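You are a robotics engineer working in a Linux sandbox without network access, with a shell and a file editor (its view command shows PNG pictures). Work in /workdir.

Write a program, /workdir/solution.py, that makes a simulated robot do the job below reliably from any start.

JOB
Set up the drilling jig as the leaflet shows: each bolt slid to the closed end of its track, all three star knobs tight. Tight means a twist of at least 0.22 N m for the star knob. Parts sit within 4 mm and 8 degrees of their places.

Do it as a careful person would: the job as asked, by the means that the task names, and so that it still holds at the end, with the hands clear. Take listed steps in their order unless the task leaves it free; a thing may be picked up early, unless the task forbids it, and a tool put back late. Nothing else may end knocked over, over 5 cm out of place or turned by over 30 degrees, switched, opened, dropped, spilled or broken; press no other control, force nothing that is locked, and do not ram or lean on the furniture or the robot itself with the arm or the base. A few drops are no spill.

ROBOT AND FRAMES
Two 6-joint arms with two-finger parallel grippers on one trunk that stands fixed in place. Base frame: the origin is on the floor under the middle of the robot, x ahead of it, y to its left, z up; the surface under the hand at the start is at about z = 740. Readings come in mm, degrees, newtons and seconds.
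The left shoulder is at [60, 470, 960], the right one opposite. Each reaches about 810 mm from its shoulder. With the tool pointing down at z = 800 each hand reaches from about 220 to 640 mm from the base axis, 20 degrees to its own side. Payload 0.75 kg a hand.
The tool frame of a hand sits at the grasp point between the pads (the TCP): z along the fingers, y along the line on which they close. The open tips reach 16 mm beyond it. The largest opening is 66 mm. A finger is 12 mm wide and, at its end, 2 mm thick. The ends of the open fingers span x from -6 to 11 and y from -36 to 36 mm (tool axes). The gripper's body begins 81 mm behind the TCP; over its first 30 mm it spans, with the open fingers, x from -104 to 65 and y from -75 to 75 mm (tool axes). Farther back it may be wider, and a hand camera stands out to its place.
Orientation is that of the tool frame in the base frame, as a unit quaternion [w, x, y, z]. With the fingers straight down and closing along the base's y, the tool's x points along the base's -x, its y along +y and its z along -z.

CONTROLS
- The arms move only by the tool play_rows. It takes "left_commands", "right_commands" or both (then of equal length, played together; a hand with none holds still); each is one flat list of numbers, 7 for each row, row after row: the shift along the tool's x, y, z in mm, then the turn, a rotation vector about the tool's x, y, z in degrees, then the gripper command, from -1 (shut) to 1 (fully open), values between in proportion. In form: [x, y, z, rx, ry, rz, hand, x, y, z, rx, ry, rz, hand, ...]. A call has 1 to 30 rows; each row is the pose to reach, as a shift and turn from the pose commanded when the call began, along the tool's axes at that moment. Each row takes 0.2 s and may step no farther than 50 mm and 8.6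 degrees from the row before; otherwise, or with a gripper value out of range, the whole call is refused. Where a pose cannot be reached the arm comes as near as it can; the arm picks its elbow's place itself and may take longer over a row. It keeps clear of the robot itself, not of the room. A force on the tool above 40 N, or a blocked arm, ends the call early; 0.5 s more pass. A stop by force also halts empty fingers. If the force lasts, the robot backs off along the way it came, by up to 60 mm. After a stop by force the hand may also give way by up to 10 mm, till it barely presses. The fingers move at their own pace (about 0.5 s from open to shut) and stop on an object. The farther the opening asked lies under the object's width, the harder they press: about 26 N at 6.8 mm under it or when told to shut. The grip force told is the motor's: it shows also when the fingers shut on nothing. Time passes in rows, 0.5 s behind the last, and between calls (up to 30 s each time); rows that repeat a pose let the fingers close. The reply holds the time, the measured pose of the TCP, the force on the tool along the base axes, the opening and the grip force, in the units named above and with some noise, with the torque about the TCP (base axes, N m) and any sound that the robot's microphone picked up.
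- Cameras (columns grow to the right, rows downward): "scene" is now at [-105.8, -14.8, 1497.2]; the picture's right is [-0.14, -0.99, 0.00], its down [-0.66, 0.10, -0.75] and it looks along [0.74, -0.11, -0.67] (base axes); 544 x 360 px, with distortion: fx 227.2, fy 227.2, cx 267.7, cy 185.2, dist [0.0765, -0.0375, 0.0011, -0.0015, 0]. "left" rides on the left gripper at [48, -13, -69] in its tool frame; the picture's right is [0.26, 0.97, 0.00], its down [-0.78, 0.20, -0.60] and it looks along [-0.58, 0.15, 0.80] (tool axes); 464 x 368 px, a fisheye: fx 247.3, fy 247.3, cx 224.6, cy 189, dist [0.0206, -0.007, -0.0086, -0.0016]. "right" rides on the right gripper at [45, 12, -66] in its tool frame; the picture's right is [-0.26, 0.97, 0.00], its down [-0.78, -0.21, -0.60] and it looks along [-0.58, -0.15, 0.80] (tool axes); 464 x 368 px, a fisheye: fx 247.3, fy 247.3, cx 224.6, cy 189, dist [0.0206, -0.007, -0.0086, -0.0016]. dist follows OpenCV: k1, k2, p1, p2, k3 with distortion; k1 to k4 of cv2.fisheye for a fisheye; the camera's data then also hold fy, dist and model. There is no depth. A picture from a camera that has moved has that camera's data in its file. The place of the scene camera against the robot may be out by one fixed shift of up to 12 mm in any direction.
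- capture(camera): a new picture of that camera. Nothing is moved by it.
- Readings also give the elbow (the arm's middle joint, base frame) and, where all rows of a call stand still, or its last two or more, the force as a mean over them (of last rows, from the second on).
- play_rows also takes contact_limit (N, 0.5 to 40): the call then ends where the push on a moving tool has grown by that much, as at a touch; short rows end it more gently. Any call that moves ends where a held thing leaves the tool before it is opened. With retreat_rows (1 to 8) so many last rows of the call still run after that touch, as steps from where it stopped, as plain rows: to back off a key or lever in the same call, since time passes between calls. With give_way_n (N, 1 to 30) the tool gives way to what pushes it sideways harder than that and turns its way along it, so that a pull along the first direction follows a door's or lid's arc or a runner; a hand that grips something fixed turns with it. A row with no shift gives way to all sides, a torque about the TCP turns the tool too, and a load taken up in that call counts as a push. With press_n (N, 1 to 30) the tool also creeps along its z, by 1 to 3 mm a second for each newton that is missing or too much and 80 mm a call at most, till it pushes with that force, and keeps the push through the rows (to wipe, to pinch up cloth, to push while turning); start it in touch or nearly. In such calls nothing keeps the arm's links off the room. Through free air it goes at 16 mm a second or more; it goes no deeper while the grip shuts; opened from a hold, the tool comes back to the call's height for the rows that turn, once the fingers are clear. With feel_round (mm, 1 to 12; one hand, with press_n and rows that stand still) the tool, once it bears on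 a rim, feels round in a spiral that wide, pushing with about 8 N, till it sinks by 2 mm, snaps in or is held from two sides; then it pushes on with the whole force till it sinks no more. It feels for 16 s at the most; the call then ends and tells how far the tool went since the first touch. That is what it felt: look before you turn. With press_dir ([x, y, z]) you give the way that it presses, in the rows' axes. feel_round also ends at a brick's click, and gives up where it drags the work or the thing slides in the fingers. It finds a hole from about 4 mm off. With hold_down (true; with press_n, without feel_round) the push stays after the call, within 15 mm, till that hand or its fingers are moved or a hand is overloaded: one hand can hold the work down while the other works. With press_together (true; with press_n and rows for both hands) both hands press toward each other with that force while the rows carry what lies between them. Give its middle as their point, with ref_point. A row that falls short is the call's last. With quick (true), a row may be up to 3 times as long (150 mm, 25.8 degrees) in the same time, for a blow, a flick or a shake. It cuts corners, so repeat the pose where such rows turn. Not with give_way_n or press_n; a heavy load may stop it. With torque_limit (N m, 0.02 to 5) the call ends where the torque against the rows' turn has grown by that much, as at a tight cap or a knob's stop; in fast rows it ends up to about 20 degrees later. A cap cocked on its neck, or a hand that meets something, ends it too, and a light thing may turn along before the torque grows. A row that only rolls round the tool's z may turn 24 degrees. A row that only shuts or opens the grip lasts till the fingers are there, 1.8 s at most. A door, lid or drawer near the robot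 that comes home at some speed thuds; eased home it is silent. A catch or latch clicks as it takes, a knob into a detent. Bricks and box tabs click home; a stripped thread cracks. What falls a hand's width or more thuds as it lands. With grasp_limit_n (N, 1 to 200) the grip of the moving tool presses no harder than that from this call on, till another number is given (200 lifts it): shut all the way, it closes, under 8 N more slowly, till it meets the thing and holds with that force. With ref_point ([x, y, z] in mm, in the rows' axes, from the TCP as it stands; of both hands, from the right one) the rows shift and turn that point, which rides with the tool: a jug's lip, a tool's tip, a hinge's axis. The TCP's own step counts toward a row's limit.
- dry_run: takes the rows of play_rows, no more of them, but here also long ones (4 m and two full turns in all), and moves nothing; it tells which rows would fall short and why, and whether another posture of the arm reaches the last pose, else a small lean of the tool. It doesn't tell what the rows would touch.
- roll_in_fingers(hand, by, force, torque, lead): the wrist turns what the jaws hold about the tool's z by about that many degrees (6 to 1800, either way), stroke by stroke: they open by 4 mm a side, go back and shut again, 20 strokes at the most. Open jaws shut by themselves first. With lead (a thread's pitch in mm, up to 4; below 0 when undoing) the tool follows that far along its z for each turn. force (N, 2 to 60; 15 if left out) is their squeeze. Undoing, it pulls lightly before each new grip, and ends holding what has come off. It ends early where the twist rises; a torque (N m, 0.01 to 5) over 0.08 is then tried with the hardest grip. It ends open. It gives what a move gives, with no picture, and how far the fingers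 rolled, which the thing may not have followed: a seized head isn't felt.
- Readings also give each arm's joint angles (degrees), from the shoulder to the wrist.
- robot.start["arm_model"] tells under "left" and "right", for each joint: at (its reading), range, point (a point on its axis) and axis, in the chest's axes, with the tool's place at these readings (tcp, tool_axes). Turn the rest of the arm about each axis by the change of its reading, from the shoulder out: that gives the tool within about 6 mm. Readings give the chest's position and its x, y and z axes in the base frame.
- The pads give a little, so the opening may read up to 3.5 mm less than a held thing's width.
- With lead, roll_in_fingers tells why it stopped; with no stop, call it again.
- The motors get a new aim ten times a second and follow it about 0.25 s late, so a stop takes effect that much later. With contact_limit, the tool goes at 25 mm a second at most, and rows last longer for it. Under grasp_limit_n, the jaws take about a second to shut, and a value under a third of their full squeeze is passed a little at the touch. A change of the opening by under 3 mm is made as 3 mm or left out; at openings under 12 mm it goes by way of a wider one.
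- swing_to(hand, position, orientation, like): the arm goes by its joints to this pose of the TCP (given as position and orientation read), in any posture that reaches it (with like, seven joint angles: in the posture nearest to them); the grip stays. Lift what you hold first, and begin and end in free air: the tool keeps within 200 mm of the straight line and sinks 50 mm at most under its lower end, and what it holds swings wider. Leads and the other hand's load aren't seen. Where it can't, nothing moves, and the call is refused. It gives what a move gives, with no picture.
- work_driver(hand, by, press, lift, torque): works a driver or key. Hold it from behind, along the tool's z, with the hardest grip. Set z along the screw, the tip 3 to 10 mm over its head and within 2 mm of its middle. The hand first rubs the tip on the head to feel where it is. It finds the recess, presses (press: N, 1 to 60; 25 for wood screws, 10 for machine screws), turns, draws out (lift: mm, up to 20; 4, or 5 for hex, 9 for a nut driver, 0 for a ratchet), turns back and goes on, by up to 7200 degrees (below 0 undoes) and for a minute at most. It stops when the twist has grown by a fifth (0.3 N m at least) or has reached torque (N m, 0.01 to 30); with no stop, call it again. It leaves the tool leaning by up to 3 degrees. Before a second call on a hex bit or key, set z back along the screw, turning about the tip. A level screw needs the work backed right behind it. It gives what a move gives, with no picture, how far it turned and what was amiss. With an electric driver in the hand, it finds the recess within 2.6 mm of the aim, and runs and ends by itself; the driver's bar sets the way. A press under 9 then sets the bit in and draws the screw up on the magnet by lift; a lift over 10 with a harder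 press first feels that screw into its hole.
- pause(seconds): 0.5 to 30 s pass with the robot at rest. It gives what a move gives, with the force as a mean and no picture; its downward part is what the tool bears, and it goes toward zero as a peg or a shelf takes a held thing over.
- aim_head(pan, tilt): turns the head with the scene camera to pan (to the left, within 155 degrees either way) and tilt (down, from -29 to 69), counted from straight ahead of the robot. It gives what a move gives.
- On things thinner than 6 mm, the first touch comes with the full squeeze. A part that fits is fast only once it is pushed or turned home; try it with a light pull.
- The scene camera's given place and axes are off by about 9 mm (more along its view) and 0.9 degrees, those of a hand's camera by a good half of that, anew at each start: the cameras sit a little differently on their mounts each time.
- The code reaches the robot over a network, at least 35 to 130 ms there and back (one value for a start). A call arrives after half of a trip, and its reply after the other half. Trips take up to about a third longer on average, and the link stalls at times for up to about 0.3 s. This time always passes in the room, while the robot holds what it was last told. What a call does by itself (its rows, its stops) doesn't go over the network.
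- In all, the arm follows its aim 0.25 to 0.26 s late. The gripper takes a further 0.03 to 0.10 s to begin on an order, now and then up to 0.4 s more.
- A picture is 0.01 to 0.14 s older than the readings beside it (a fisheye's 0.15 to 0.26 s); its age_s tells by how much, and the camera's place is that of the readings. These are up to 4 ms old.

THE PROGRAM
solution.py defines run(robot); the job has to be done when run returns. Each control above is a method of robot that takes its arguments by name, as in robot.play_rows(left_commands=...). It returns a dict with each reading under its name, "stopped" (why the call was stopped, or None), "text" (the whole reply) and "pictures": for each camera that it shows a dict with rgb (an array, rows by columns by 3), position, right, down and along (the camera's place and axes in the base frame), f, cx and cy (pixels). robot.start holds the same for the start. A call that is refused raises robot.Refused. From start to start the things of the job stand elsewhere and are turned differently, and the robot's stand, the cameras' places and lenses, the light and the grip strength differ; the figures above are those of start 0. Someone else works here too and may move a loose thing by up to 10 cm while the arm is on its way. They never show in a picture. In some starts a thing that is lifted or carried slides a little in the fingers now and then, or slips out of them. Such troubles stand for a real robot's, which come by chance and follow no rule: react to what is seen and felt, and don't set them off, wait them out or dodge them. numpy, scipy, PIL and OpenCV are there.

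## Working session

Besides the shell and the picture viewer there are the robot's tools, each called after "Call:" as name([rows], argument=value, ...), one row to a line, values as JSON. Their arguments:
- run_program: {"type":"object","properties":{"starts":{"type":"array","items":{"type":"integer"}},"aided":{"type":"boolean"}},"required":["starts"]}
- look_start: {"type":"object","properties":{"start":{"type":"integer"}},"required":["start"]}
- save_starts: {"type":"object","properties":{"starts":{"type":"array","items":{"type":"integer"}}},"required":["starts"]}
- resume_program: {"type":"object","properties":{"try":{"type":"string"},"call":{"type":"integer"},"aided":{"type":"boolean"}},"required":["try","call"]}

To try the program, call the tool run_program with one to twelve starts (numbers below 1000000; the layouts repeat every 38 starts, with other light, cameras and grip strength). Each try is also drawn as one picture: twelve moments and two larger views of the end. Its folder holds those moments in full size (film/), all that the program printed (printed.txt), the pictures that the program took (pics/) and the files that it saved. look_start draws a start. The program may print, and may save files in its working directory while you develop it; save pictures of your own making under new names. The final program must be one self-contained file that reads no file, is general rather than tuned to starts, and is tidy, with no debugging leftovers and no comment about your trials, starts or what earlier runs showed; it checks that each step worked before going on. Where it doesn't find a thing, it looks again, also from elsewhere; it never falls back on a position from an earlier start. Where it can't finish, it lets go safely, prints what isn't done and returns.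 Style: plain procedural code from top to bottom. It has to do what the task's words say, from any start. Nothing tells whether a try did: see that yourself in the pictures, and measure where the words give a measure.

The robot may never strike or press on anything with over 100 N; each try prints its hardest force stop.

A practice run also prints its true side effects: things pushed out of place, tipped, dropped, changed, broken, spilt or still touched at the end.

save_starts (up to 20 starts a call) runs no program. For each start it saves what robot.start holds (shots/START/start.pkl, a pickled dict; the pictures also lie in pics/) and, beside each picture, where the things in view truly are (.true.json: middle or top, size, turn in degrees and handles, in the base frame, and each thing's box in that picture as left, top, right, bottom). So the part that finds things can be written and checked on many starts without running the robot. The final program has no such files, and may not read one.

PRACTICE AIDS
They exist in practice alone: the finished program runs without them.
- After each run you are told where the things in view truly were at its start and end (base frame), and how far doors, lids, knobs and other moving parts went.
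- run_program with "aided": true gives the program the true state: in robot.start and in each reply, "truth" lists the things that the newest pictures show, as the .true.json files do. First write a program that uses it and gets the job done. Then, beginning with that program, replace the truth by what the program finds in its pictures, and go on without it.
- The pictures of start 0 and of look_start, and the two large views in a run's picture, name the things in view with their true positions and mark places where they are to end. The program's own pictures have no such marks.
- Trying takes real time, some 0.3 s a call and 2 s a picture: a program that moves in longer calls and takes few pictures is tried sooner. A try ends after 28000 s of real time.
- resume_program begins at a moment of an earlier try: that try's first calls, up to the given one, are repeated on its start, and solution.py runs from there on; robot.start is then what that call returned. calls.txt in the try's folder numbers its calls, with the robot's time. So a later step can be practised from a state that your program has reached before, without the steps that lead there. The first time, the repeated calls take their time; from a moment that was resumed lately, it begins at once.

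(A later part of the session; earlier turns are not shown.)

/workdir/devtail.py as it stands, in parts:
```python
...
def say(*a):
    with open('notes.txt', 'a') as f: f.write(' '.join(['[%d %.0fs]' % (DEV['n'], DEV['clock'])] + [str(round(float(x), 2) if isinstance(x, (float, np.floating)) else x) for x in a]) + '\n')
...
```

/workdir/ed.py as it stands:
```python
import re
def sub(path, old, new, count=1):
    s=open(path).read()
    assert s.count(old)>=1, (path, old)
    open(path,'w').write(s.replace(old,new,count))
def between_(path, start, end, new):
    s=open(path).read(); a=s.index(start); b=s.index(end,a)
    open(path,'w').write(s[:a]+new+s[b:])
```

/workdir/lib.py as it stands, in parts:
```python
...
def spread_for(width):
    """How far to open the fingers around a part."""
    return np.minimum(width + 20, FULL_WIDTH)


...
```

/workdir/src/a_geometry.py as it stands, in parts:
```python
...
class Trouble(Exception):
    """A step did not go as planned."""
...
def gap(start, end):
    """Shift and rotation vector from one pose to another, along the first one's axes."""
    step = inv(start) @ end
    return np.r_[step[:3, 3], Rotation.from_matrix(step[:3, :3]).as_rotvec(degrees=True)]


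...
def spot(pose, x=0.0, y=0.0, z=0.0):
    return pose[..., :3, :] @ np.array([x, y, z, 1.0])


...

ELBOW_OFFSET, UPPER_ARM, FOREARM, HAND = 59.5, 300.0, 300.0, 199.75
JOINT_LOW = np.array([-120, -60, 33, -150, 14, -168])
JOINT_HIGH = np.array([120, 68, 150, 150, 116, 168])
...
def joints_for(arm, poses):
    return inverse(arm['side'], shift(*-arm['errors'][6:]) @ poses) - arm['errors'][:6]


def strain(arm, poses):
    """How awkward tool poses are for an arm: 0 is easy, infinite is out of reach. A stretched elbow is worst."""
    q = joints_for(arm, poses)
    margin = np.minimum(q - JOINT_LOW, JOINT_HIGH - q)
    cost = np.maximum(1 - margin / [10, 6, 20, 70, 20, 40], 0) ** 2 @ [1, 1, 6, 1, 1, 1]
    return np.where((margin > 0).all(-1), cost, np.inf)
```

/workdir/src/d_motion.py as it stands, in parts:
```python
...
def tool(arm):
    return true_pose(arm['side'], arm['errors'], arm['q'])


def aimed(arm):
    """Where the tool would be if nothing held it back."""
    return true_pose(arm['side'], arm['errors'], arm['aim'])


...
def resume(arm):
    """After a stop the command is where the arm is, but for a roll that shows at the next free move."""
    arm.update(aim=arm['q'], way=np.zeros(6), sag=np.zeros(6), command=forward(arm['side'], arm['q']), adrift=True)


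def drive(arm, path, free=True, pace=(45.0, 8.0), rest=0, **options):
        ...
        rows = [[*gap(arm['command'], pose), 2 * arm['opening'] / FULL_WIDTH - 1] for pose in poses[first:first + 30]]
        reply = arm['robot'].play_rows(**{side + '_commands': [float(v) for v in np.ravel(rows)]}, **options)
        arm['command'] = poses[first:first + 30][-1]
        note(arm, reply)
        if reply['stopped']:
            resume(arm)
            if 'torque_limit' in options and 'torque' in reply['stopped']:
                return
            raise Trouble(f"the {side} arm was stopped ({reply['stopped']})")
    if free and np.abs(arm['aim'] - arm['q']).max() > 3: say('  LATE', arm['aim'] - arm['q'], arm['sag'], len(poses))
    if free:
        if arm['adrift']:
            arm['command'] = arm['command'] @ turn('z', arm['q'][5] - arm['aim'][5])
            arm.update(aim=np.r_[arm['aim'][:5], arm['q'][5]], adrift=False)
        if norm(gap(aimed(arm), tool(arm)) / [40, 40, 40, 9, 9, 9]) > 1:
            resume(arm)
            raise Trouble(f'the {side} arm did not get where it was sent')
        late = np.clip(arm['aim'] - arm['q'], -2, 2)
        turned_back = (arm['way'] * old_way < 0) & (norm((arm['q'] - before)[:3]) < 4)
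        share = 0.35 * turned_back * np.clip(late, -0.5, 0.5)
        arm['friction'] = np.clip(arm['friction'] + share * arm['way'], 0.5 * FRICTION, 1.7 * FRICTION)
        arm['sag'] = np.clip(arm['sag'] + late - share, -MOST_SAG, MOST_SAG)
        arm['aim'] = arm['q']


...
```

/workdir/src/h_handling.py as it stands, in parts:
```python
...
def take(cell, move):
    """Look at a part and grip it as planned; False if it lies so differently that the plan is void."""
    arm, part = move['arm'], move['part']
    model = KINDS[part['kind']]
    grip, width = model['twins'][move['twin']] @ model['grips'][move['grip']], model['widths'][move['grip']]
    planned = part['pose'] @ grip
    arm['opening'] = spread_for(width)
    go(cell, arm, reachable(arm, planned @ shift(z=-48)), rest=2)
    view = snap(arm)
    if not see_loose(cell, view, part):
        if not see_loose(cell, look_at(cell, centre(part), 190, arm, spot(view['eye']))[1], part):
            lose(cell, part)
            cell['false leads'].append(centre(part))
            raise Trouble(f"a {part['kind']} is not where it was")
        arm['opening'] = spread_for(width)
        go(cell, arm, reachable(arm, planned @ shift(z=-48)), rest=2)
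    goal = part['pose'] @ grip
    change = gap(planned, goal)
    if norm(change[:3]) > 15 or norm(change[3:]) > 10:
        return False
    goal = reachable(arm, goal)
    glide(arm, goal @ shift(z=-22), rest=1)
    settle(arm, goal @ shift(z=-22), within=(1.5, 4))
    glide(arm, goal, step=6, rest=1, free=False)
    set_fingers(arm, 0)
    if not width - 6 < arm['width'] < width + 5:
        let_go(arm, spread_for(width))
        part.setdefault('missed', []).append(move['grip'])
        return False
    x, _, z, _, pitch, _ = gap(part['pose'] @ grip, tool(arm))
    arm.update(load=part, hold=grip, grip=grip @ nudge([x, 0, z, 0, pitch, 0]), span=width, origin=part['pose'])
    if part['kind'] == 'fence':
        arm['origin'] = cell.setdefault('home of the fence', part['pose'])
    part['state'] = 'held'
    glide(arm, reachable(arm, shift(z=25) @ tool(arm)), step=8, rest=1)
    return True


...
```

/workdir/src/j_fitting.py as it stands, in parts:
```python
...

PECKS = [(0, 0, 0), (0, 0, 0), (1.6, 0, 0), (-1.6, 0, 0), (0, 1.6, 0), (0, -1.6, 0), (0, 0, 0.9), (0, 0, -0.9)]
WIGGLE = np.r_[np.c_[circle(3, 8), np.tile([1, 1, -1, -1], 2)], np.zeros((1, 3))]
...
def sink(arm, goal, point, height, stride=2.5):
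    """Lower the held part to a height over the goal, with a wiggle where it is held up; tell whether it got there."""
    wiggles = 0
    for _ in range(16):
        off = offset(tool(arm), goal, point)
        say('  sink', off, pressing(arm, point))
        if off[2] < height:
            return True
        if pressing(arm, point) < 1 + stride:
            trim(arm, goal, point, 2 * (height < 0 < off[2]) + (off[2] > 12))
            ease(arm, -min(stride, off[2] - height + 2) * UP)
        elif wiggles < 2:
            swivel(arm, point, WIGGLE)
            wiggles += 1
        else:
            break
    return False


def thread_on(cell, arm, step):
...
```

```bash
cd /workdir; python - <<'E'
from ed import *
sub('src/a_geometry.py','''    """How awkward tool poses are for an arm: 0 is easy, infinite is out of reach. A stretched elbow is worst."""
    q = joints_for(arm, poses)
    margin = np.minimum(q - JOINT_LOW, JOINT_HIGH - q)
    cost = np.maximum(1 - margin / [10, 6, 20, 70, 20, 40], 0) ** 2 @ [1, 1, 6, 1, 1, 1]
''','''    """How awkward tool poses are for an arm: 0 is easy, infinite is out of reach.

    A stretched elbow and a hand near the trunk are worst.
    """
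    q = joints_for(arm, poses)
    from_trunk = np.minimum(spot(poses, z=-60)[..., :1], spot(poses, z=-HAND)[..., :1]) - TRUNK_FRONT
    margin = np.concatenate([np.minimum(q - JOINT_LOW, JOINT_HIGH - q), from_trunk], -1)
    cost = np.maximum(1 - margin / [10, 6, 20, 70, 20, 40, 55], 0) ** 2 @ [1, 1, 6, 1, 1, 1, 8]
''')
sub('src/a_geometry.py','ELBOW_OFFSET, UPPER_ARM, FOREARM, HAND = 59.5, 300.0, 300.0, 199.75','ELBOW_OFFSET, UPPER_ARM, FOREARM, HAND, TRUNK_FRONT = 59.5, 300.0, 300.0, 199.75, 225.0')
sub('src/d_motion.py','''            raise Trouble(f"the {side} arm was stopped ({reply['stopped']})")
''','''            raise Trouble(f"the {side} arm was stopped ({reply['stopped']})")
        if 'out of reach' in reply['text']:
            short = gap(aimed(arm), tool(arm))
            resume(arm)
            say('  SHORT', short)
            if norm(short / [15, 15, 15, 8, 8, 25]) > 1:
                raise Trouble(f'the {side} arm fell short')
            return
''')
sub('src/h_handling.py','''    planned = part['pose'] @ grip
    arm['opening'] = spread_for(width)
''','''    planned = part['pose'] @ grip
    part.setdefault('missed', []).append(move['grip'])
    arm['opening'] = spread_for(width)
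''')
sub('src/h_handling.py','''    if norm(change[:3]) > 15 or norm(change[3:]) > 10:
        return False
''','''    if norm(change[:3]) > 15 or norm(change[3:]) > 10:
        part['missed'].pop()
        return False
''')
sub('src/h_handling.py','''        part.setdefault('missed', []).append(move['grip'])
        return False
''','''        return False
    part['missed'].pop()
''')
sub('src/j_fitting.py','PECKS = [(0, 0, 0), (0, 0, 0), (1.6, 0, 0), (-1.6, 0, 0), (0, 1.6, 0), (0, -1.6, 0), (0, 0, 0.9), (0, 0, -0.9)]',
'PECKS = [(0, 0, 0), (0, 0, 0), (0, -1.4, 0), (-1.4, 0, 0), (0, 1.4, 0), (1.4, 0, 0), (0, 0, 0.6), (0, 0, -0.6),\n         (0, 0, 0), (-1.5, -1.5, 0), (1.5, -1.5, 0), (-1.5, 1.5, 0), (1.5, 1.5, 0)]')
E
grep -n "viewpoints" -A16 src/e_calibration.py | head -40; python build.py x8.py; python t25.py 0 2>&1 | tail -12 | cut -c1-200
```

```text
23:def viewpoints(arm, point, distance, floor):
24-    """Tool poses above a floor that show the point between the finger tips, with their strain."""
25-    camera = spot(arm['mount'])
26-    seen = camera + distance * unit(np.array([12, 0, 16]) - camera)
27-    poses = ATTITUDES.copy()
28-    poses[:, :3, 3] = point - spot(ATTITUDES, *seen)
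29-    cost = strain(arm, poses)
30-    lowest = apply(poses, gripper_points(FULL_WIDTH))[..., 2].min(1)
31-    good = np.isfinite(cost) & (lowest > floor)
32-    return poses[good], cost[good]
33-
34-
35-def look_over(cell):
36-    picture = cell['robot'].capture(camera='scene')['pictures']['scene']
37-    return develop(picture, given_place(picture))
38-
39-
--
90:        options = [viewpoints(arm, spot(cell['base'], z=BASE_TOP), distance, TABLE + 80) for distance in (175, 240)]
91-        poses, cost = (np.concatenate(column) for column in zip(*options))
92-        cost += 0.03 * np.maximum(apply(poses, gripper_points(FULL_WIDTH))[..., 0].max(1) - cell['base'][0, 3] - 60, 0)
93-        q = joints_for(arm, poses)
94-        if used:
95-            cost -= np.min([norm((q - old) / [20, 25, 30, 50, 30, 150], axis=1) for old in tried], 0)
96-        else:
97-            cost += np.abs(q[:, [3, 5]]).sum(1) / 60 + sum(norm(q - old, axis=1) < 25 for old in tried)
98-        travel(arm, poses[cost.argmin()], TABLE + 130, rest=2)
99-        tried.append(arm['q'])
100-        if sight_base(cell, arm, len(used) < 2):
101-            used.append(arm['q'])
102-            count -= 1
103-            if not count:
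104-                return
105-    raise Trouble('the base was not recognised')
106-
38 edge 291.0 [534.1 -28.2] 88
     >[391 -8 87] in:r 10/53 bo:lr 0/57 bo:l 10/50 fe:r 0/61 kn:lr 0/97 kn:l 0/90 bo:l 10/84 st:r 18/53 kn:lr 0/71 6s
50 edge 300.0 [479.8 -72.7] -28
     >[415 -72 -67] in:r 0/86 bo:l 0/69 bo:lr 0/104 fe:r 0/57 kn:l 0/49 kn:lr 0/52 bo:lrr 0/79 st:r 18/78 kn:lrr 0/45 7s
58 edge 294.0 [527.9  38.5] 4
     >[409 138 4] in:rl 0/72 bo:l 0/71 >[379 158 -5] bo:l 10/50 >[379 38 34] fe:r 10/44 kn:l 0/86 kn:lll 0/83 bo:l 10/57 st:r 18/59 kn:lll 0/70 11s
61 edge 339.0 [516.6 -37.9] -175
     >[439 -77 174] in:r 0/52 >[409 -57 -145] bo:l 0/49 >[439 -37 154] bo:l 0/82 fe:r 0/55 kn:lrr 0/58 kn:lrr 0/81 bo:ll 0/75 st:r 50/65 kn:lrr 0/45 11s
64 edge 300.0 [468.9 -48.9] -93
     >[415 -68 -73] in:r 0/85 bo:l 0/73 bo:lr 0/106 fe:r 0/55 kn:l 0/43 kn:lr 0/56 bo:lr 0/83 st:r 45/95 >[415 -88 -83] kn:lrr 0/48 7s
70 edge 288.0 [476.2  81.4] 58
     >[358 61 87] in:rl 0/75 bo:lr 10/50 bo:l 0/72 fe:r 10/45 kn:l 0/56 kn:l 0/111 bo:l 0/100 st:rl 50/107 kn:l 0/67 7s
```

Call:
run_program(starts=[16,17,18,19,20,21,22,23,24,25,26,27], aided=true)

```text
start 16: the program ran to its end; ended at 1297 s after 795 calls; force stops 0; side effects: none; picture: runs/037_start16/film.png
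truly, at the start (base frame, mm): jig base middle [514.0, 26.0, 753.0], turned -54.0 degrees; backing insert middle [407.0, -426.0, 745.0], turned 135.0 degrees; jig fence middle [529.0, -229.0, 765.0], turned 6.0 degrees; fence stop middle [519.0, -406.0, 751.0], turned -32.0 degrees; track bolt middle [409.0, 307.0, 769.0], turned 70.0 degrees; track bolt middle [515.0, 273.0, 769.0], turned -90.0 degrees; track bolt middle [600.0, 296.0, 769.0], turned -107.0 degrees; star knob middle [418.0, 394.0, 758.0], turned -98.0 degrees; star knob middle [486.0, 329.0, 767.0], turned -54.0 degrees; star knob middle [590.0, 348.0, 767.0], turned 90.0 degrees; knob board middle [515.0, 310.0, 744.0], turned -90.0 degrees; fence board middle [500.0, -270.0, 761.0], turned -90.0 degrees
truly, at the end (base frame, mm): jig base middle [365.0, 13.0, 753.0], turned -84.0 degrees; backing insert middle [325.0, -12.0, 760.0], turned 96.0 degrees; jig fence middle [413.0, 17.0, 782.0], turned -84.0 degrees; fence stop middle [376.0, 52.0, 792.0], turned -82.0 degrees; star knob middle [421.0, 119.0, 802.0], turned 113.0 degrees; star knob middle [383.0, 54.0, 834.0], turned -119.0 degrees; star knob middle [443.0, -79.0, 802.0], turned 125.0 degrees; knob board middle [515.0, 310.0, 744.0], turned -90.0 degrees; fence board middle [500.0, -270.0, 761.0], turned -90.0 degrees
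The jig is set up.

start 17: the program ran to its end; ended at 2716 s after 1631 calls; force stops 11, the hardest at 47 N; side effects: none; picture: runs/037_start17/film.png
truly, at the start (base frame, mm): jig base middle [476.0, 51.0, 753.0], turned -177.0 degrees; backing insert middle [438.0, -402.0, 750.0], turned -40.0 degrees; jig fence middle [474.0, -182.0, 765.0], turned 163.0 degrees; fence stop middle [441.0, -296.0, 760.0], turned 90.0 degrees; track bolt middle [440.0, 273.0, 769.0], turned -90.0 degrees; track bolt middle [515.0, 273.0, 769.0], turned -90.0 degrees; track bolt middle [590.0, 273.0, 769.0], turned -90.0 degrees; star knob middle [440.0, 348.0, 767.0], turned 90.0 degrees; star knob middle [515.0, 348.0, 767.0], turned 90.0 degrees; star knob middle [600.0, 379.0, 767.0], turned -158.0 degrees; knob board middle [515.0, 310.0, 744.0], turned -90.0 degrees; fence board middle [500.0, -270.0, 761.0], turned -90.0 degrees
truly, at the end (base frame, mm): jig base middle [397.0, 71.0, 753.0], turned 133.0 degrees; backing insert middle [414.0, 115.0, 761.0], turned -137.0 degrees; jig fence middle [366.0, 43.0, 781.0], turned 137.0 degrees; fence stop middle [416.0, 42.0, 792.0], turned 133.0 degrees; star knob middle [440.0, 348.0, 767.0], turned 90.0 degrees; star knob middle [424.0, -40.0, 803.0], turned -161.0 degrees; star knob middle [278.0, 97.0, 800.0], turned 155.0 degrees; knob board middle [515.0, 310.0, 744.0], turned -90.0 degrees; fence board middle [500.0, -270.0, 761.0], turned -90.0 degrees
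ed one)
Trouble: no knob can be brought to its place
Trouble: the right arm was stopped (stopped in row 19 (right hand): the held thing left the tool; the commanded pose is now the measured one)
Trouble: the stop does not lie on its seat
Trouble: the right arm was stopped (stopped in row 5 (right hand): the force on the tool passed its limit at 40 N (the readings are from after the stop); the commanded pose is now the measured one)
Trouble: the left arm was stopped (stopped in row 4 (left hand): the force on the tool passed its limit at 40 N (the readings are from after the stop); the commanded pose is now the measured one)
Trouble: the right arm was stopped (stopped in row 5 (right hand): the force on the tool passed its limit at 40 N (the readings are from after the stop); the commanded pose is now the measured one)
Trouble: the left arm was stopped (stopped in row 4 (left hand): the force on the tool passed its limit at 40 N (the readings are from after the stop); the commanded pose is now the measured one)
Trouble: the left arm was stopped (stopped in row 4 (left hand): the force on the tool passed its limit at 40 N (the readings are from after the stop); the commanded pose is now the measured one)
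Trouble: the left arm was stopped (stopped in row 4 (left hand): the force on the tool passed its limit at 40 N (the readings are from after the stop); the commanded pose is now the measured one)
Trouble: the left arm was stopped (stopped in row 4 (left hand): the force on the tool passed its limit at 40 N (the readings are from after the stop); the commanded pose is now the measured one)
Trouble: no stop can be brought to its place
Trouble: the right arm was stopped (stopped in row 5 (right hand): the force on the tool passed its limit at 40 N (the readings are from after the stop); the commanded pose is now the measured one)
Trouble: the left arm was stopped (stopped in row 4 (left hand): the force on the tool passed its limit at 40 N (the readings are from after the stop); the commanded pose is now the measured one)
Trouble: the right arm was stopped (stopped in row 4 (right hand): the force on the tool passed its limit at 47 N (the readings are from after the stop); the commanded pose is now the measured one)
Trouble: the right arm was stopped (stopped in row 5 (right hand): the force on the tool passed its limit at 40 N (the readings are from after the stop); the commanded pose is now the measured one)
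Not done: the third bolt, the stop, the third knob

start 18: the program ran to its end; ended at 1181 s after 723 calls; force stops 0; side effects: none; picture: runs/037_start18/film.png
truly, at the start (base frame, mm): jig base middle [484.0, 54.0, 753.0], turned 34.0 degrees; backing insert middle [524.0, -369.0, 754.0], turned 56.0 degrees; jig fence middle [512.0, -221.0, 765.0], turned 178.0 degrees; fence stop middle [645.0, -396.0, 755.0], turned -139.0 degrees; track bolt middle [440.0, 273.0, 769.0], turned -90.0 degrees; track bolt middle [515.0, 273.0, 769.0], turned -90.0 degrees; track bolt middle [566.0, 283.0, 769.0], turned -16.0 degrees; star knob middle [440.0, 348.0, 767.0], turned 90.0 degrees; star knob middle [507.0, 326.0, 767.0], turned 180.0 degrees; star knob middle [600.0, 365.0, 767.0], turned -172.0 degrees; knob board middle [515.0, 310.0, 744.0], turned -90.0 degrees; fence board middle [510.0, -271.0, 761.0], turned -92.0 degrees
truly, at the end (base frame, mm): jig base middle [366.0, 45.0, 753.0], turned 75.0 degrees; backing insert middle [411.0, 54.0, 762.0], turned 165.0 degrees; jig fence middle [319.0, 57.0, 781.0], turned 76.0 degrees; fence stop middle [340.0, 11.0, 791.0], turned 75.0 degrees; star knob middle [325.0, 159.0, 802.0], turned -22.0 degrees; star knob middle [333.0, 12.0, 834.0], turned -84.0 degrees; star knob middle [274.0, -35.0, 800.0], turned -139.0 degrees; knob board middle [515.0, 310.0, 744.0], turned -90.0 degrees; fence board middle [510.0, -271.0, 761.0], turned -92.0 degrees
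Trouble: a knob is not where it was
The jig is set up.

start 19: the program ran to its end; ended at 1246 s after 795 calls; force stops 0; side effects: none; picture: runs/037_start19/film.png
truly, at the start (base frame, mm): jig base middle [510.0, 10.0, 753.0], turned 99.0 degrees; backing insert middle [624.0, -309.0, 754.0], turned -103.0 degrees; jig fence middle [500.0, -219.0, 765.0], turned 180.0 degrees; fence stop middle [573.0, -405.0, 751.0], turned 60.0 degrees; track bolt middle [372.0, 372.0, 745.0], turned -26.0 degrees; track bolt middle [515.0, 273.0, 769.0], turned -90.0 degrees; track bolt middle [590.0, 273.0, 769.0], turned -90.0 degrees; star knob middle [440.0, 348.0, 767.0], turned 90.0 degrees; star knob middle [502.0, 359.0, 767.0], turned 110.0 degrees; star knob middle [618.0, 379.0, 767.0], turned -104.0 degrees; knob board middle [515.0, 310.0, 744.0], turned -90.0 degrees; fence board middle [500.0, -270.0, 761.0], turned -90.0 degrees
truly, at the end (base frame, mm): jig base middle [356.0, 52.0, 753.0], turned 83.0 degrees; backing insert middle [399.0, 67.0, 761.0], turned -97.0 degrees; jig fence middle [308.0, 58.0, 781.0], turned 84.0 degrees; fence stop middle [335.0, 14.0, 791.0], turned 85.0 degrees; star knob middle [276.0, -40.0, 801.0], turned 54.0 degrees; star knob middle [328.0, 16.0, 834.0], turned -74.0 degrees; star knob middle [299.0, 159.0, 802.0], turned -137.0 degrees; knob board middle [517.0, 311.0, 744.0], turned -90.0 degrees; fence board middle [500.0, -270.0, 761.0], turned -90.0 degrees
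The jig is set up.

start 20: the program ran to its end; ended at 1278 s after 802 calls; force stops 0; side effects: none; picture: runs/037_start20/film.png
truly, at the start (base frame, mm): jig base middle [528.0, 46.0, 753.0], turned 5.0 degrees; backing insert middle [451.0, -363.0, 745.0], turned -73.0 degrees; jig fence middle [500.0, -169.0, 765.0], turned -180.0 degrees; fence stop middle [561.0, -366.0, 751.0], turned -133.0 degrees; track bolt middle [391.0, 366.0, 760.0], turned -131.0 degrees; track bolt middle [502.0, 333.0, 769.0], turned 54.0 degrees; track bolt middle [590.0, 322.0, 769.0], turned -90.0 degrees; star knob middle [430.0, 499.0, 758.0], turned 75.0 degrees; star knob middle [454.0, 298.0, 767.0], turned -7.0 degrees; star knob middle [642.0, 500.0, 758.0], turned 91.0 degrees; knob board middle [515.0, 360.0, 744.0], turned -90.0 degrees
truly, at the end (base frame, mm): jig base middle [380.0, 81.0, 752.0], turned 4.0 degrees; backing insert middle [402.0, 41.0, 760.0], turned -86.0 degrees; jig fence middle [378.0, 128.0, 781.0], turned 3.0 degrees; fence stop middle [340.0, 94.0, 790.0], turned 3.0 degrees; star knob middle [475.0, 155.0, 802.0], turned 85.0 degrees; star knob middle [275.0, 143.0, 800.0], turned 56.0 degrees; star knob middle [339.0, 101.0, 833.0], turned -90.0 degrees; knob board middle [510.0, 360.0, 744.0], turned -90.0 degrees; fence board middle [500.0, -220.0, 761.0], turned -90.0 degrees
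The jig is set up.

start 21: the program ran to its end; ended at 1164 s after 718 calls; force stops 0; side effects: none; picture: runs/037_start21/film.png
truly, at the start (base frame, mm): jig base middle [508.0, -3.0, 753.0], turned 4.0 degrees; backing insert middle [474.0, -413.0, 745.0], turned -120.0 degrees; jig fence middle [479.0, -242.0, 765.0], turned 24.0 degrees; fence stop middle [601.0, -375.0, 756.0], turned -16.0 degrees; track bolt middle [440.0, 273.0, 769.0], turned -90.0 degrees; track bolt middle [484.0, 266.0, 769.0], turned 133.0 degrees; track bolt middle [590.0, 273.0, 769.0], turned -90.0 degrees; star knob middle [440.0, 371.0, 767.0], turned -63.0 degrees; star knob middle [515.0, 348.0, 767.0], turned 90.0 degrees; star knob middle [588.0, 376.0, 767.0], turned -148.0 degrees; knob board middle [515.0, 310.0, 744.0], turned -90.0 degrees; fence board middle [500.0, -270.0, 761.0], turned -90.0 degrees
truly, at the end (base frame, mm): jig base middle [353.0, 76.0, 753.0], turned 70.0 degrees; backing insert middle [399.0, 80.0, 762.0], turned 160.0 degrees; jig fence middle [308.0, 93.0, 781.0], turned 70.0 degrees; fence stop middle [325.0, 44.0, 791.0], turned 69.0 degrees; star knob middle [322.0, 193.0, 803.0], turned 98.0 degrees; star knob middle [254.0, 4.0, 800.0], turned 64.0 degrees; star knob middle [318.0, 46.0, 834.0], turned 153.0 degrees; knob board middle [515.0, 310.0, 744.0], turned -90.0 degrees; fence board middle [500.0, -270.0, 761.0], turned -90.0 degrees
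The jig is set up.

start 22: the program ran to its end; ended at 1247 s after 732 calls; force stops 0; side effects: none; picture: runs/037_start22/film.png
truly, at the start (base frame, mm): jig base middle [456.0, 63.0, 753.0], turned -167.0 degrees; backing insert middle [351.0, -260.0, 754.0], turned -129.0 degrees; jig fence middle [450.0, -169.0, 765.0], turned 180.0 degrees; fence stop middle [364.0, -360.0, 751.0], turned 10.0 degrees; track bolt middle [390.0, 322.0, 769.0], turned -90.0 degrees; track bolt middle [443.0, 313.0, 769.0], turned -69.0 degrees; track bolt middle [540.0, 322.0, 769.0], turned -90.0 degrees; star knob middle [363.0, 407.0, 767.0], turned -77.0 degrees; star knob middle [465.0, 398.0, 767.0], turned 90.0 degrees; star knob middle [526.0, 494.0, 758.0], turned -74.0 degrees; knob board middle [465.0, 360.0, 744.0], turned -90.0 degrees; fence board middle [450.0, -220.0, 761.0], turned -90.0 degrees
truly, at the end (base frame, mm): jig base middle [406.0, 79.0, 753.0], turned -125.0 degrees; backing insert middle [360.0, 87.0, 760.0], turned 145.0 degrees; jig fence middle [445.0, 51.0, 782.0], turned -125.0 degrees; fence stop middle [442.0, 102.0, 792.0], turned -125.0 degrees; star knob middle [404.0, -42.0, 802.0], turned -100.0 degrees; star knob middle [519.0, 121.0, 802.0], turned -161.0 degrees; star knob middle [447.0, 98.0, 834.0], turned -164.0 degrees; knob board middle [465.0, 360.0, 744.0], turned -90.0 degrees; fence board middle [450.0, -220.0, 761.0], turned -90.0 degrees
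Trouble: a knob is not where it was
The jig is set up.

start 23: the program ran to its end; ended at 1827 s after 1097 calls; force stops 0; side effects: jig fence on the floor; jig bolt0 on the floor; jig knob0 on the floor; jig bolt1 on the floor; jig knob1 on the floor; jig bolt2 on the floor; picture: runs/037_start23/film.png
truly, at the start (base frame, mm): jig base middle [522.0, -35.0, 753.0], turned -174.0 degrees; backing insert middle [422.0, -405.0, 754.0], turned 51.0 degrees; jig fence middle [550.0, -269.0, 765.0], turned -180.0 degrees; fence stop middle [509.0, -450.0, 758.0], turned 29.0 degrees; track bolt middle [490.0, 223.0, 769.0], turned -90.0 degrees; track bolt middle [565.0, 223.0, 769.0], turned -90.0 degrees; track bolt middle [640.0, 223.0, 769.0], turned -90.0 degrees; star knob middle [488.0, 278.0, 767.0], turned 57.0 degrees; star knob middle [565.0, 298.0, 767.0], turned 90.0 degrees; star knob middle [640.0, 298.0, 767.0], turned 90.0 degrees; knob board middle [565.0, 260.0, 744.0], turned -90.0 degrees; fence board middle [550.0, -320.0, 761.0], turned -90.0 degrees
truly, at the end (base frame, mm): jig base middle [247.0, -171.0, 100.0], turned 61.0 degrees; backing insert middle [167.0, -78.0, 51.0], turned -90.0 degrees; jig fence middle [261.0, -180.0, 55.0], turned 60.0 degrees; fence stop middle [213.0, -199.0, 64.0], turned 59.0 degrees; star knob middle [197.0, -190.0, 25.0], turned 5.0 degrees; fence board middle [549.0, -341.0, 761.0], turned -85.0 degrees; knob board middle [565.0, 260.0, 744.0], turned -90.0 degrees
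Trouble: the right arm was stopped (stopped in row 4 (right hand): the held thing left the tool; the commanded pose is now the measured one)
Trouble: the left arm was stopped (stopped in row 4 (left hand): the held thing left the tool; the commanded pose is now the measured one)
Trouble: the third bolt does not reach the end of its track
Trouble: the base is not where it was
Trouble: the base is not where it was
Trouble: the base is not where it was
Trouble: the base is not where it was
Trouble: the base is not where it was
Trouble: the base is not where it was
Trouble: the base is not where it was
Trouble: the base is not where it was
Trouble: the base is not where it was
Trouble: the base is not where it was
Trouble: the base is not where it was
Trouble: the base is not where it was
Trouble: the base is not where it was
Not done: the third knob

start 24: the program ran to its end; ended at 1462 s after 909 calls; force stops 1, the hardest at 40 N; side effects: none; picture: runs/037_start24/film.png
truly, at the start (base frame, mm): jig base middle [499.0, 25.0, 753.0], turned -109.0 degrees; backing insert middle [426.0, -411.0, 745.0], turned 100.0 degrees; jig fence middle [476.0, -229.0, 765.0], turned 4.0 degrees; fence stop middle [491.0, -353.0, 760.0], turned 70.0 degrees; track bolt middle [364.0, 314.0, 748.0], turned 84.0 degrees; track bolt middle [515.0, 273.0, 769.0], turned -90.0 degrees; track bolt middle [576.0, 265.0, 769.0], turned 118.0 degrees; star knob middle [440.0, 348.0, 767.0], turned 90.0 degrees; star knob middle [515.0, 348.0, 767.0], turned 90.0 degrees; star knob middle [605.0, 467.0, 758.0], turned 81.0 degrees; knob board middle [515.0, 310.0, 744.0], turned -90.0 degrees; fence board middle [500.0, -270.0, 761.0], turned -90.0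 degrees
truly, at the end (base frame, mm): jig base middle [407.0, 30.0, 753.0], turned -100.0 degrees; backing insert middle [362.0, 18.0, 760.0], turned 170.0 degrees; jig fence middle [455.0, 21.0, 782.0], turned -100.0 degrees; fence stop middle [430.0, 66.0, 792.0], turned -101.0 degrees; star knob middle [457.0, -81.0, 802.0], turned 107.0 degrees; star knob middle [492.0, 117.0, 802.0], turned 42.0 degrees; star knob middle [436.0, 65.0, 834.0], turned 163.0 degrees; knob board middle [515.0, 311.0, 744.0], turned -90.0 degrees; fence board middle [500.0, -270.0, 761.0], turned -90.0 degrees
Trouble: the right arm was stopped (stopped in row 1 (right hand): the held thing left the tool; the commanded pose is now the measured one)
Trouble: the left arm was stopped (stopped in row 1 (left hand): the force on the tool passed its limit at 40 N (the readings are from after the stop); the commanded pose is now the measured one)
The jig is set up.

start 25: the program ran to its end; ended at 1584 s after 943 calls; force stops 0; side effects: none; picture: runs/037_start25/film.png
truly, at the start (base frame, mm): jig base middle [503.0, -39.0, 753.0], turned 160.0 degrees; backing insert middle [419.0, -472.0, 753.0], turned 7.0 degrees; jig fence middle [485.0, -319.0, 765.0], turned 176.0 degrees; fence stop middle [380.0, -398.0, 760.0], turned 98.0 degrees; track bolt middle [448.0, 168.0, 769.0], turned -91.0 degrees; track bolt middle [542.0, 182.0, 769.0], turned 10.0 degrees; track bolt middle [598.0, 164.0, 769.0], turned -91.0 degrees; star knob middle [447.0, 230.0, 767.0], turned -28.0 degrees; star knob middle [561.0, 244.0, 767.0], turned -129.0 degrees; star knob middle [632.0, 288.0, 758.0], turned -108.0 degrees; knob board middle [524.0, 203.0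, 744.0], turned -91.0 degrees; fence board middle [482.0, -370.0, 761.0], turned -94.0 degrees
truly, at the end (base frame, mm): jig base middle [343.0, -117.0, 752.0], turned 89.0 degrees; backing insert middle [385.0, -98.0, 760.0], turned -91.0 degrees; jig fence middle [296.0, -116.0, 780.0], turned 90.0 degrees; fence stop middle [328.0, -156.0, 791.0], turned 90.0 degrees; star knob middle [276.0, -16.0, 800.0], turned 172.0 degrees; star knob middle [274.0, -216.0, 800.0], turned -108.0 degrees; star knob middle [320.0, -156.0, 833.0], turned -127.0 degrees; fence board middle [481.0, -373.0, 761.0], turned -93.0 degrees; knob board middle [524.0, 203.0, 744.0], turned -91.0 degrees
Trouble: no insert can be brought to its place
Trouble: no insert can be brought to its place
The jig is set up.

start 26: the program ran to its end; ended at 2369 s after 1352 calls; force stops 0; side effects: none; picture: runs/037_start26/film.png
truly, at the start (base frame, mm): jig base middle [464.0, -46.0, 753.0], turned -93.0 degrees; backing insert middle [605.0, -527.0, 745.0], turned 145.0 degrees; jig fence middle [500.0, -319.0, 765.0], turned -180.0 degrees; fence stop middle [630.0, -428.0, 760.0], turned -49.0 degrees; track bolt middle [422.0, 251.0, 769.0], turned -30.0 degrees; track bolt middle [515.0, 173.0, 769.0], turned -90.0 degrees; track bolt middle [590.0, 173.0, 769.0], turned -90.0 degrees; star knob middle [391.0, 154.0, 758.0], turned 62.0 degrees; star knob middle [515.0, 248.0, 767.0], turned 90.0 degrees; star knob middle [613.0, 356.0, 758.0], turned -110.0 degrees; knob board middle [515.0, 210.0, 744.0], turned -90.0 degrees; fence board middle [500.0, -370.0, 761.0], turned -90.0 degrees
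truly, at the end (base frame, mm): jig base middle [403.0, -84.0, 753.0], turned -75.0 degrees; backing insert middle [368.0, -114.0, 760.0], turned -76.0 degrees; jig fence middle [449.0, -73.0, 782.0], turned -75.0 degrees; fence stop middle [411.0, -58.0, 792.0], turned -80.0 degrees; star knob middle [444.0, 29.0, 802.0], turned -21.0 degrees; star knob middle [494.0, -164.0, 802.0], turned 71.0 degrees; star knob middle [425.0, -41.0, 834.0], turned -31.0 degrees; fence board middle [500.0, -370.0, 761.0], turned -90.0 degrees; knob board middle [515.0, 210.0, 744.0], turned -90.0 degrees
Trouble: the third knob is not seen under the hand
Trouble: the third knob is not seen under the hand
Trouble: the third knob is not seen under the hand
Trouble: the third knob is not seen under the hand
Trouble: the third knob is not on its bolt
Trouble: no knob can be brought to its place
Trouble: no knob can be brought to its place
Trouble: no knob can be brought to its place
Trouble: no knob can be brought to its place
Trouble: no knob can be brought to its place
Trouble: no knob can be brought to its place
Trouble: no knob can be brought to its place
Trouble: no knob can be brought to its place
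Trouble: no knob can be brought to its place
Trouble: no knob can be brought to its place
Trouble: no knob can be brought to its place
Not done: the third knob

start 27: the program ran to its end; ended at 1277 s after 775 calls; force stops 0; side effects: none; picture: runs/037_start27/film.png
truly, at the start (base frame, mm): jig base middle [506.0, 74.0, 753.0], turned -75.0 degrees; backing insert middle [406.0, -300.0, 754.0], turned 109.0 degrees; jig fence middle [530.0, -176.0, 765.0], turned -172.0 degrees; fence stop middle [566.0, -340.0, 756.0], turned 15.0 degrees; track bolt middle [440.0, 323.0, 769.0], turned -90.0 degrees; track bolt middle [542.0, 314.0, 769.0], turned -166.0 degrees; track bolt middle [590.0, 323.0, 769.0], turned -90.0 degrees; star knob middle [456.0, 368.0, 767.0], turned -172.0 degrees; star knob middle [515.0, 398.0, 767.0], turned 90.0 degrees; star knob middle [591.0, 423.0, 767.0], turned 74.0 degrees; knob board middle [515.0, 360.0, 744.0], turned -90.0 degrees; fence board middle [500.0, -220.0, 761.0], turned -90.0 degrees
truly, at the end (base frame, mm): jig base middle [397.0, 81.0, 753.0], turned -104.0 degrees; backing insert middle [351.0, 72.0, 760.0], turned 76.0 degrees; jig fence middle [443.0, 70.0, 782.0], turned -103.0 degrees; fence stop middle [421.0, 116.0, 792.0], turned -103.0 degrees; star knob middle [486.0, 162.0, 802.0], turned 88.0 degrees; star knob middle [439.0, -32.0, 802.0], turned 161.0 degrees; star knob middle [428.0, 115.0, 834.0], turned 36.0 degrees; knob board middle [515.0, 360.0, 744.0], turned -90.0 degrees; fence board middle [500.0, -220.0, 761.0], turned -90.0 degrees
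The jig is set up.
```

```bash
cd /workdir; cat n.sh k.sh; grep -n "STEP\|PRINT\|drag\|true\|SHORT\|LATE\|push" runs/037_start23/notes.txt | cut -c1-200 | head -70
```

```text
#!/bin/bash
# n.sh run from-pattern [lines]
awk -v p="$2" '$0~p{f=1} f' runs/$1/notes.txt | grep -v 'checkpoint\|^ *File\|^ *~\|^ *\^' | cut -c1-${4:-150} | sed -E 's/ +/ /g; s/\[ /[/g; s/ \]/]/g; s/\.([] ])/\1/g; s/^\[([0-9]+) [0-9]+s\]/\1/' | head -n ${3:-90}
#!/bin/bash
grep -v '^left_\|^right_\|^chest\|^head pan\|<play_rows> None\|true [bjt]\|checkpoint' runs/$1/notes.txt | sed -E 's/ +/ /g; s/\[ /[/g; s/ \]/]/g; s/\.([] ])/\1/g; s/ None$//' | tail -n ${2:-100} | cut -c1-170
5:[53 119s] drag [515.3 -42.2 740. ] -175.17 -> [451.  -82.2 740. ] 174.83
8:[67 153s]  dragged to [454.9 -80.6 740. ] 175.28
11:[67 153s] STEP the insert
35:[98 200s]    true insert [ 20 -43  20] -180 0;
37:[98 200s] drag [454.8 -79.5 740. ] 175.09 -> [406.  -59.5 740. ] -144.91
40:[114 235s]  dragged to [402.3 -71.4 740. ] -150.95
42:[114 235s] STEP the first bolt
61:[165 298s] push 1 1.45 36.05
67:[186 337s]    true insert [ 20 -43  19] -180 1; bolt [-99  68  39] -1 1;
69:[186 337s] drag [403.5 -71.  740. ] -150.83 -> [436. -51. 740.] 159.17
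72:[196 360s] PRINT Trouble: the right arm was stopped (stopped in row 4 (right hand): the held thing left the tool; the commanded pose is now the measured one)
75:[200 366s] drag [435.3 -39.8 740. ] 168.11 -> [406.  -39.8 740. ] 108.11
78:[213 397s] PRINT Trouble: the left arm was stopped (stopped in row 4 (left hand): the held thing left the tool; the commanded pose is now the measured one)
81:[219 415s] drag [377.7 -31.7 740. ] 139.31 -> [406.  -51.7 740. ] 99.31
84:[234 449s]  dragged to [418.1 -40.3 740. ] 103.68
87:[234 449s] STEP the first bolt
88:[234 449s] push 1 0.51 2.0
94:[249 474s]    true insert [ 20 -42  20] -180 0; bolt [-101   67   38] 0 0;
96:[249 474s] STEP the second bolt
115:[303 547s] push 0 0.08 12.16
121:[320 568s]    true insert [ 20 -42  20] -180 0; bolt [-101   67   38] 0 0; bolt [100  69  38] 178 0;
123:[320 568s] STEP the fence
151:[358 623s]    true insert [ 20 -42  21] -180 1; fence [ 0 49 41] 0 1; bolt [-100   68   38] 0 1; bolt [100  69  36] -180 1;
153:[358 623s] STEP the first knob
226:[469 816s]    true insert [ 19 -42  20] -180 1; fence [ 0 45 40] 2 1; bolt [-100   64   37] -6 1; bolt [100  68  36] -180 1; knob [-100   65   60] -33 1;
228:[469 816s] drag [384.2 -49.9 740. ] 98.03 -> [451.  -49.9 740. ] 98.03
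231:[485 846s]  dragged to [410.2 -54.3 740. ] 91.27
233:[485 846s] STEP the second knob
301:[580 1000s]    true insert [ 20 -42  20] -180 1; fence [ 1 45 40] 2 1; bolt [-100   64   37] -6 1; bolt [100  68  37] 171 1; knob [-100   64   61] -32 1; knob [100  68  60] -67 1;
303:[580 1000s] STEP the third bolt
332:[644 1086s] push 0 1.27 25.89
358:[710 1164s] PRINT Trouble: the third bolt does not reach the end of its track
362:[715 1176s] STEP the third bolt
363:[715 1176s] push 1 0.01 2.0
367:[717 1180s]    true insert [ 21 -42  20] -180 1; fence [ 1 46 40] 2 1; bolt [-99  64  37] -6 1; bolt [101  68  37] 173 1; bolt [-38  20  69] 93 1; knob [-99  65  61] -32 1; knob [101  68  60] -65 
369:[717 1180s] STEP the stop
430:[807 1327s]    true insert [ 20 -42  20] -180 1; fence [ 1 46 40] 2 1; stop [-39  11  51] -1 1; bolt [-100   64   37] -6 1; bolt [101  68  37] 173 1; bolt [-39  19  69] 92 1; knob [-100   64   61]
432:[807 1327s] STEP the third knob
587:[1022 1665s] PRINT Trouble: the base is not where it was
590:[1030 1682s] PRINT Trouble: the base is not where it was
593:[1036 1695s] PRINT Trouble: the base is not where it was
596:[1042 1708s] PRINT Trouble: the base is not where it was
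599:[1048 1721s] PRINT Trouble: the base is not where it was
602:[1054 1733s] PRINT Trouble: the base is not where it was
605:[1060 1746s] PRINT Trouble: the base is not where it was
608:[1066 1759s] PRINT Trouble: the base is not where it was
611:[1072 1771s] PRINT Trouble: the base is not where it was
614:[1078 1784s] PRINT Trouble: the base is not where it was
617:[1084 1797s] PRINT Trouble: the base is not where it was
620:[1090 1810s] PRINT Trouble: the base is not where it was
623:[1096 1822s] PRINT Trouble: the base is not where it was
624:[1097 1827s] PRINT Not done: the third knob
```

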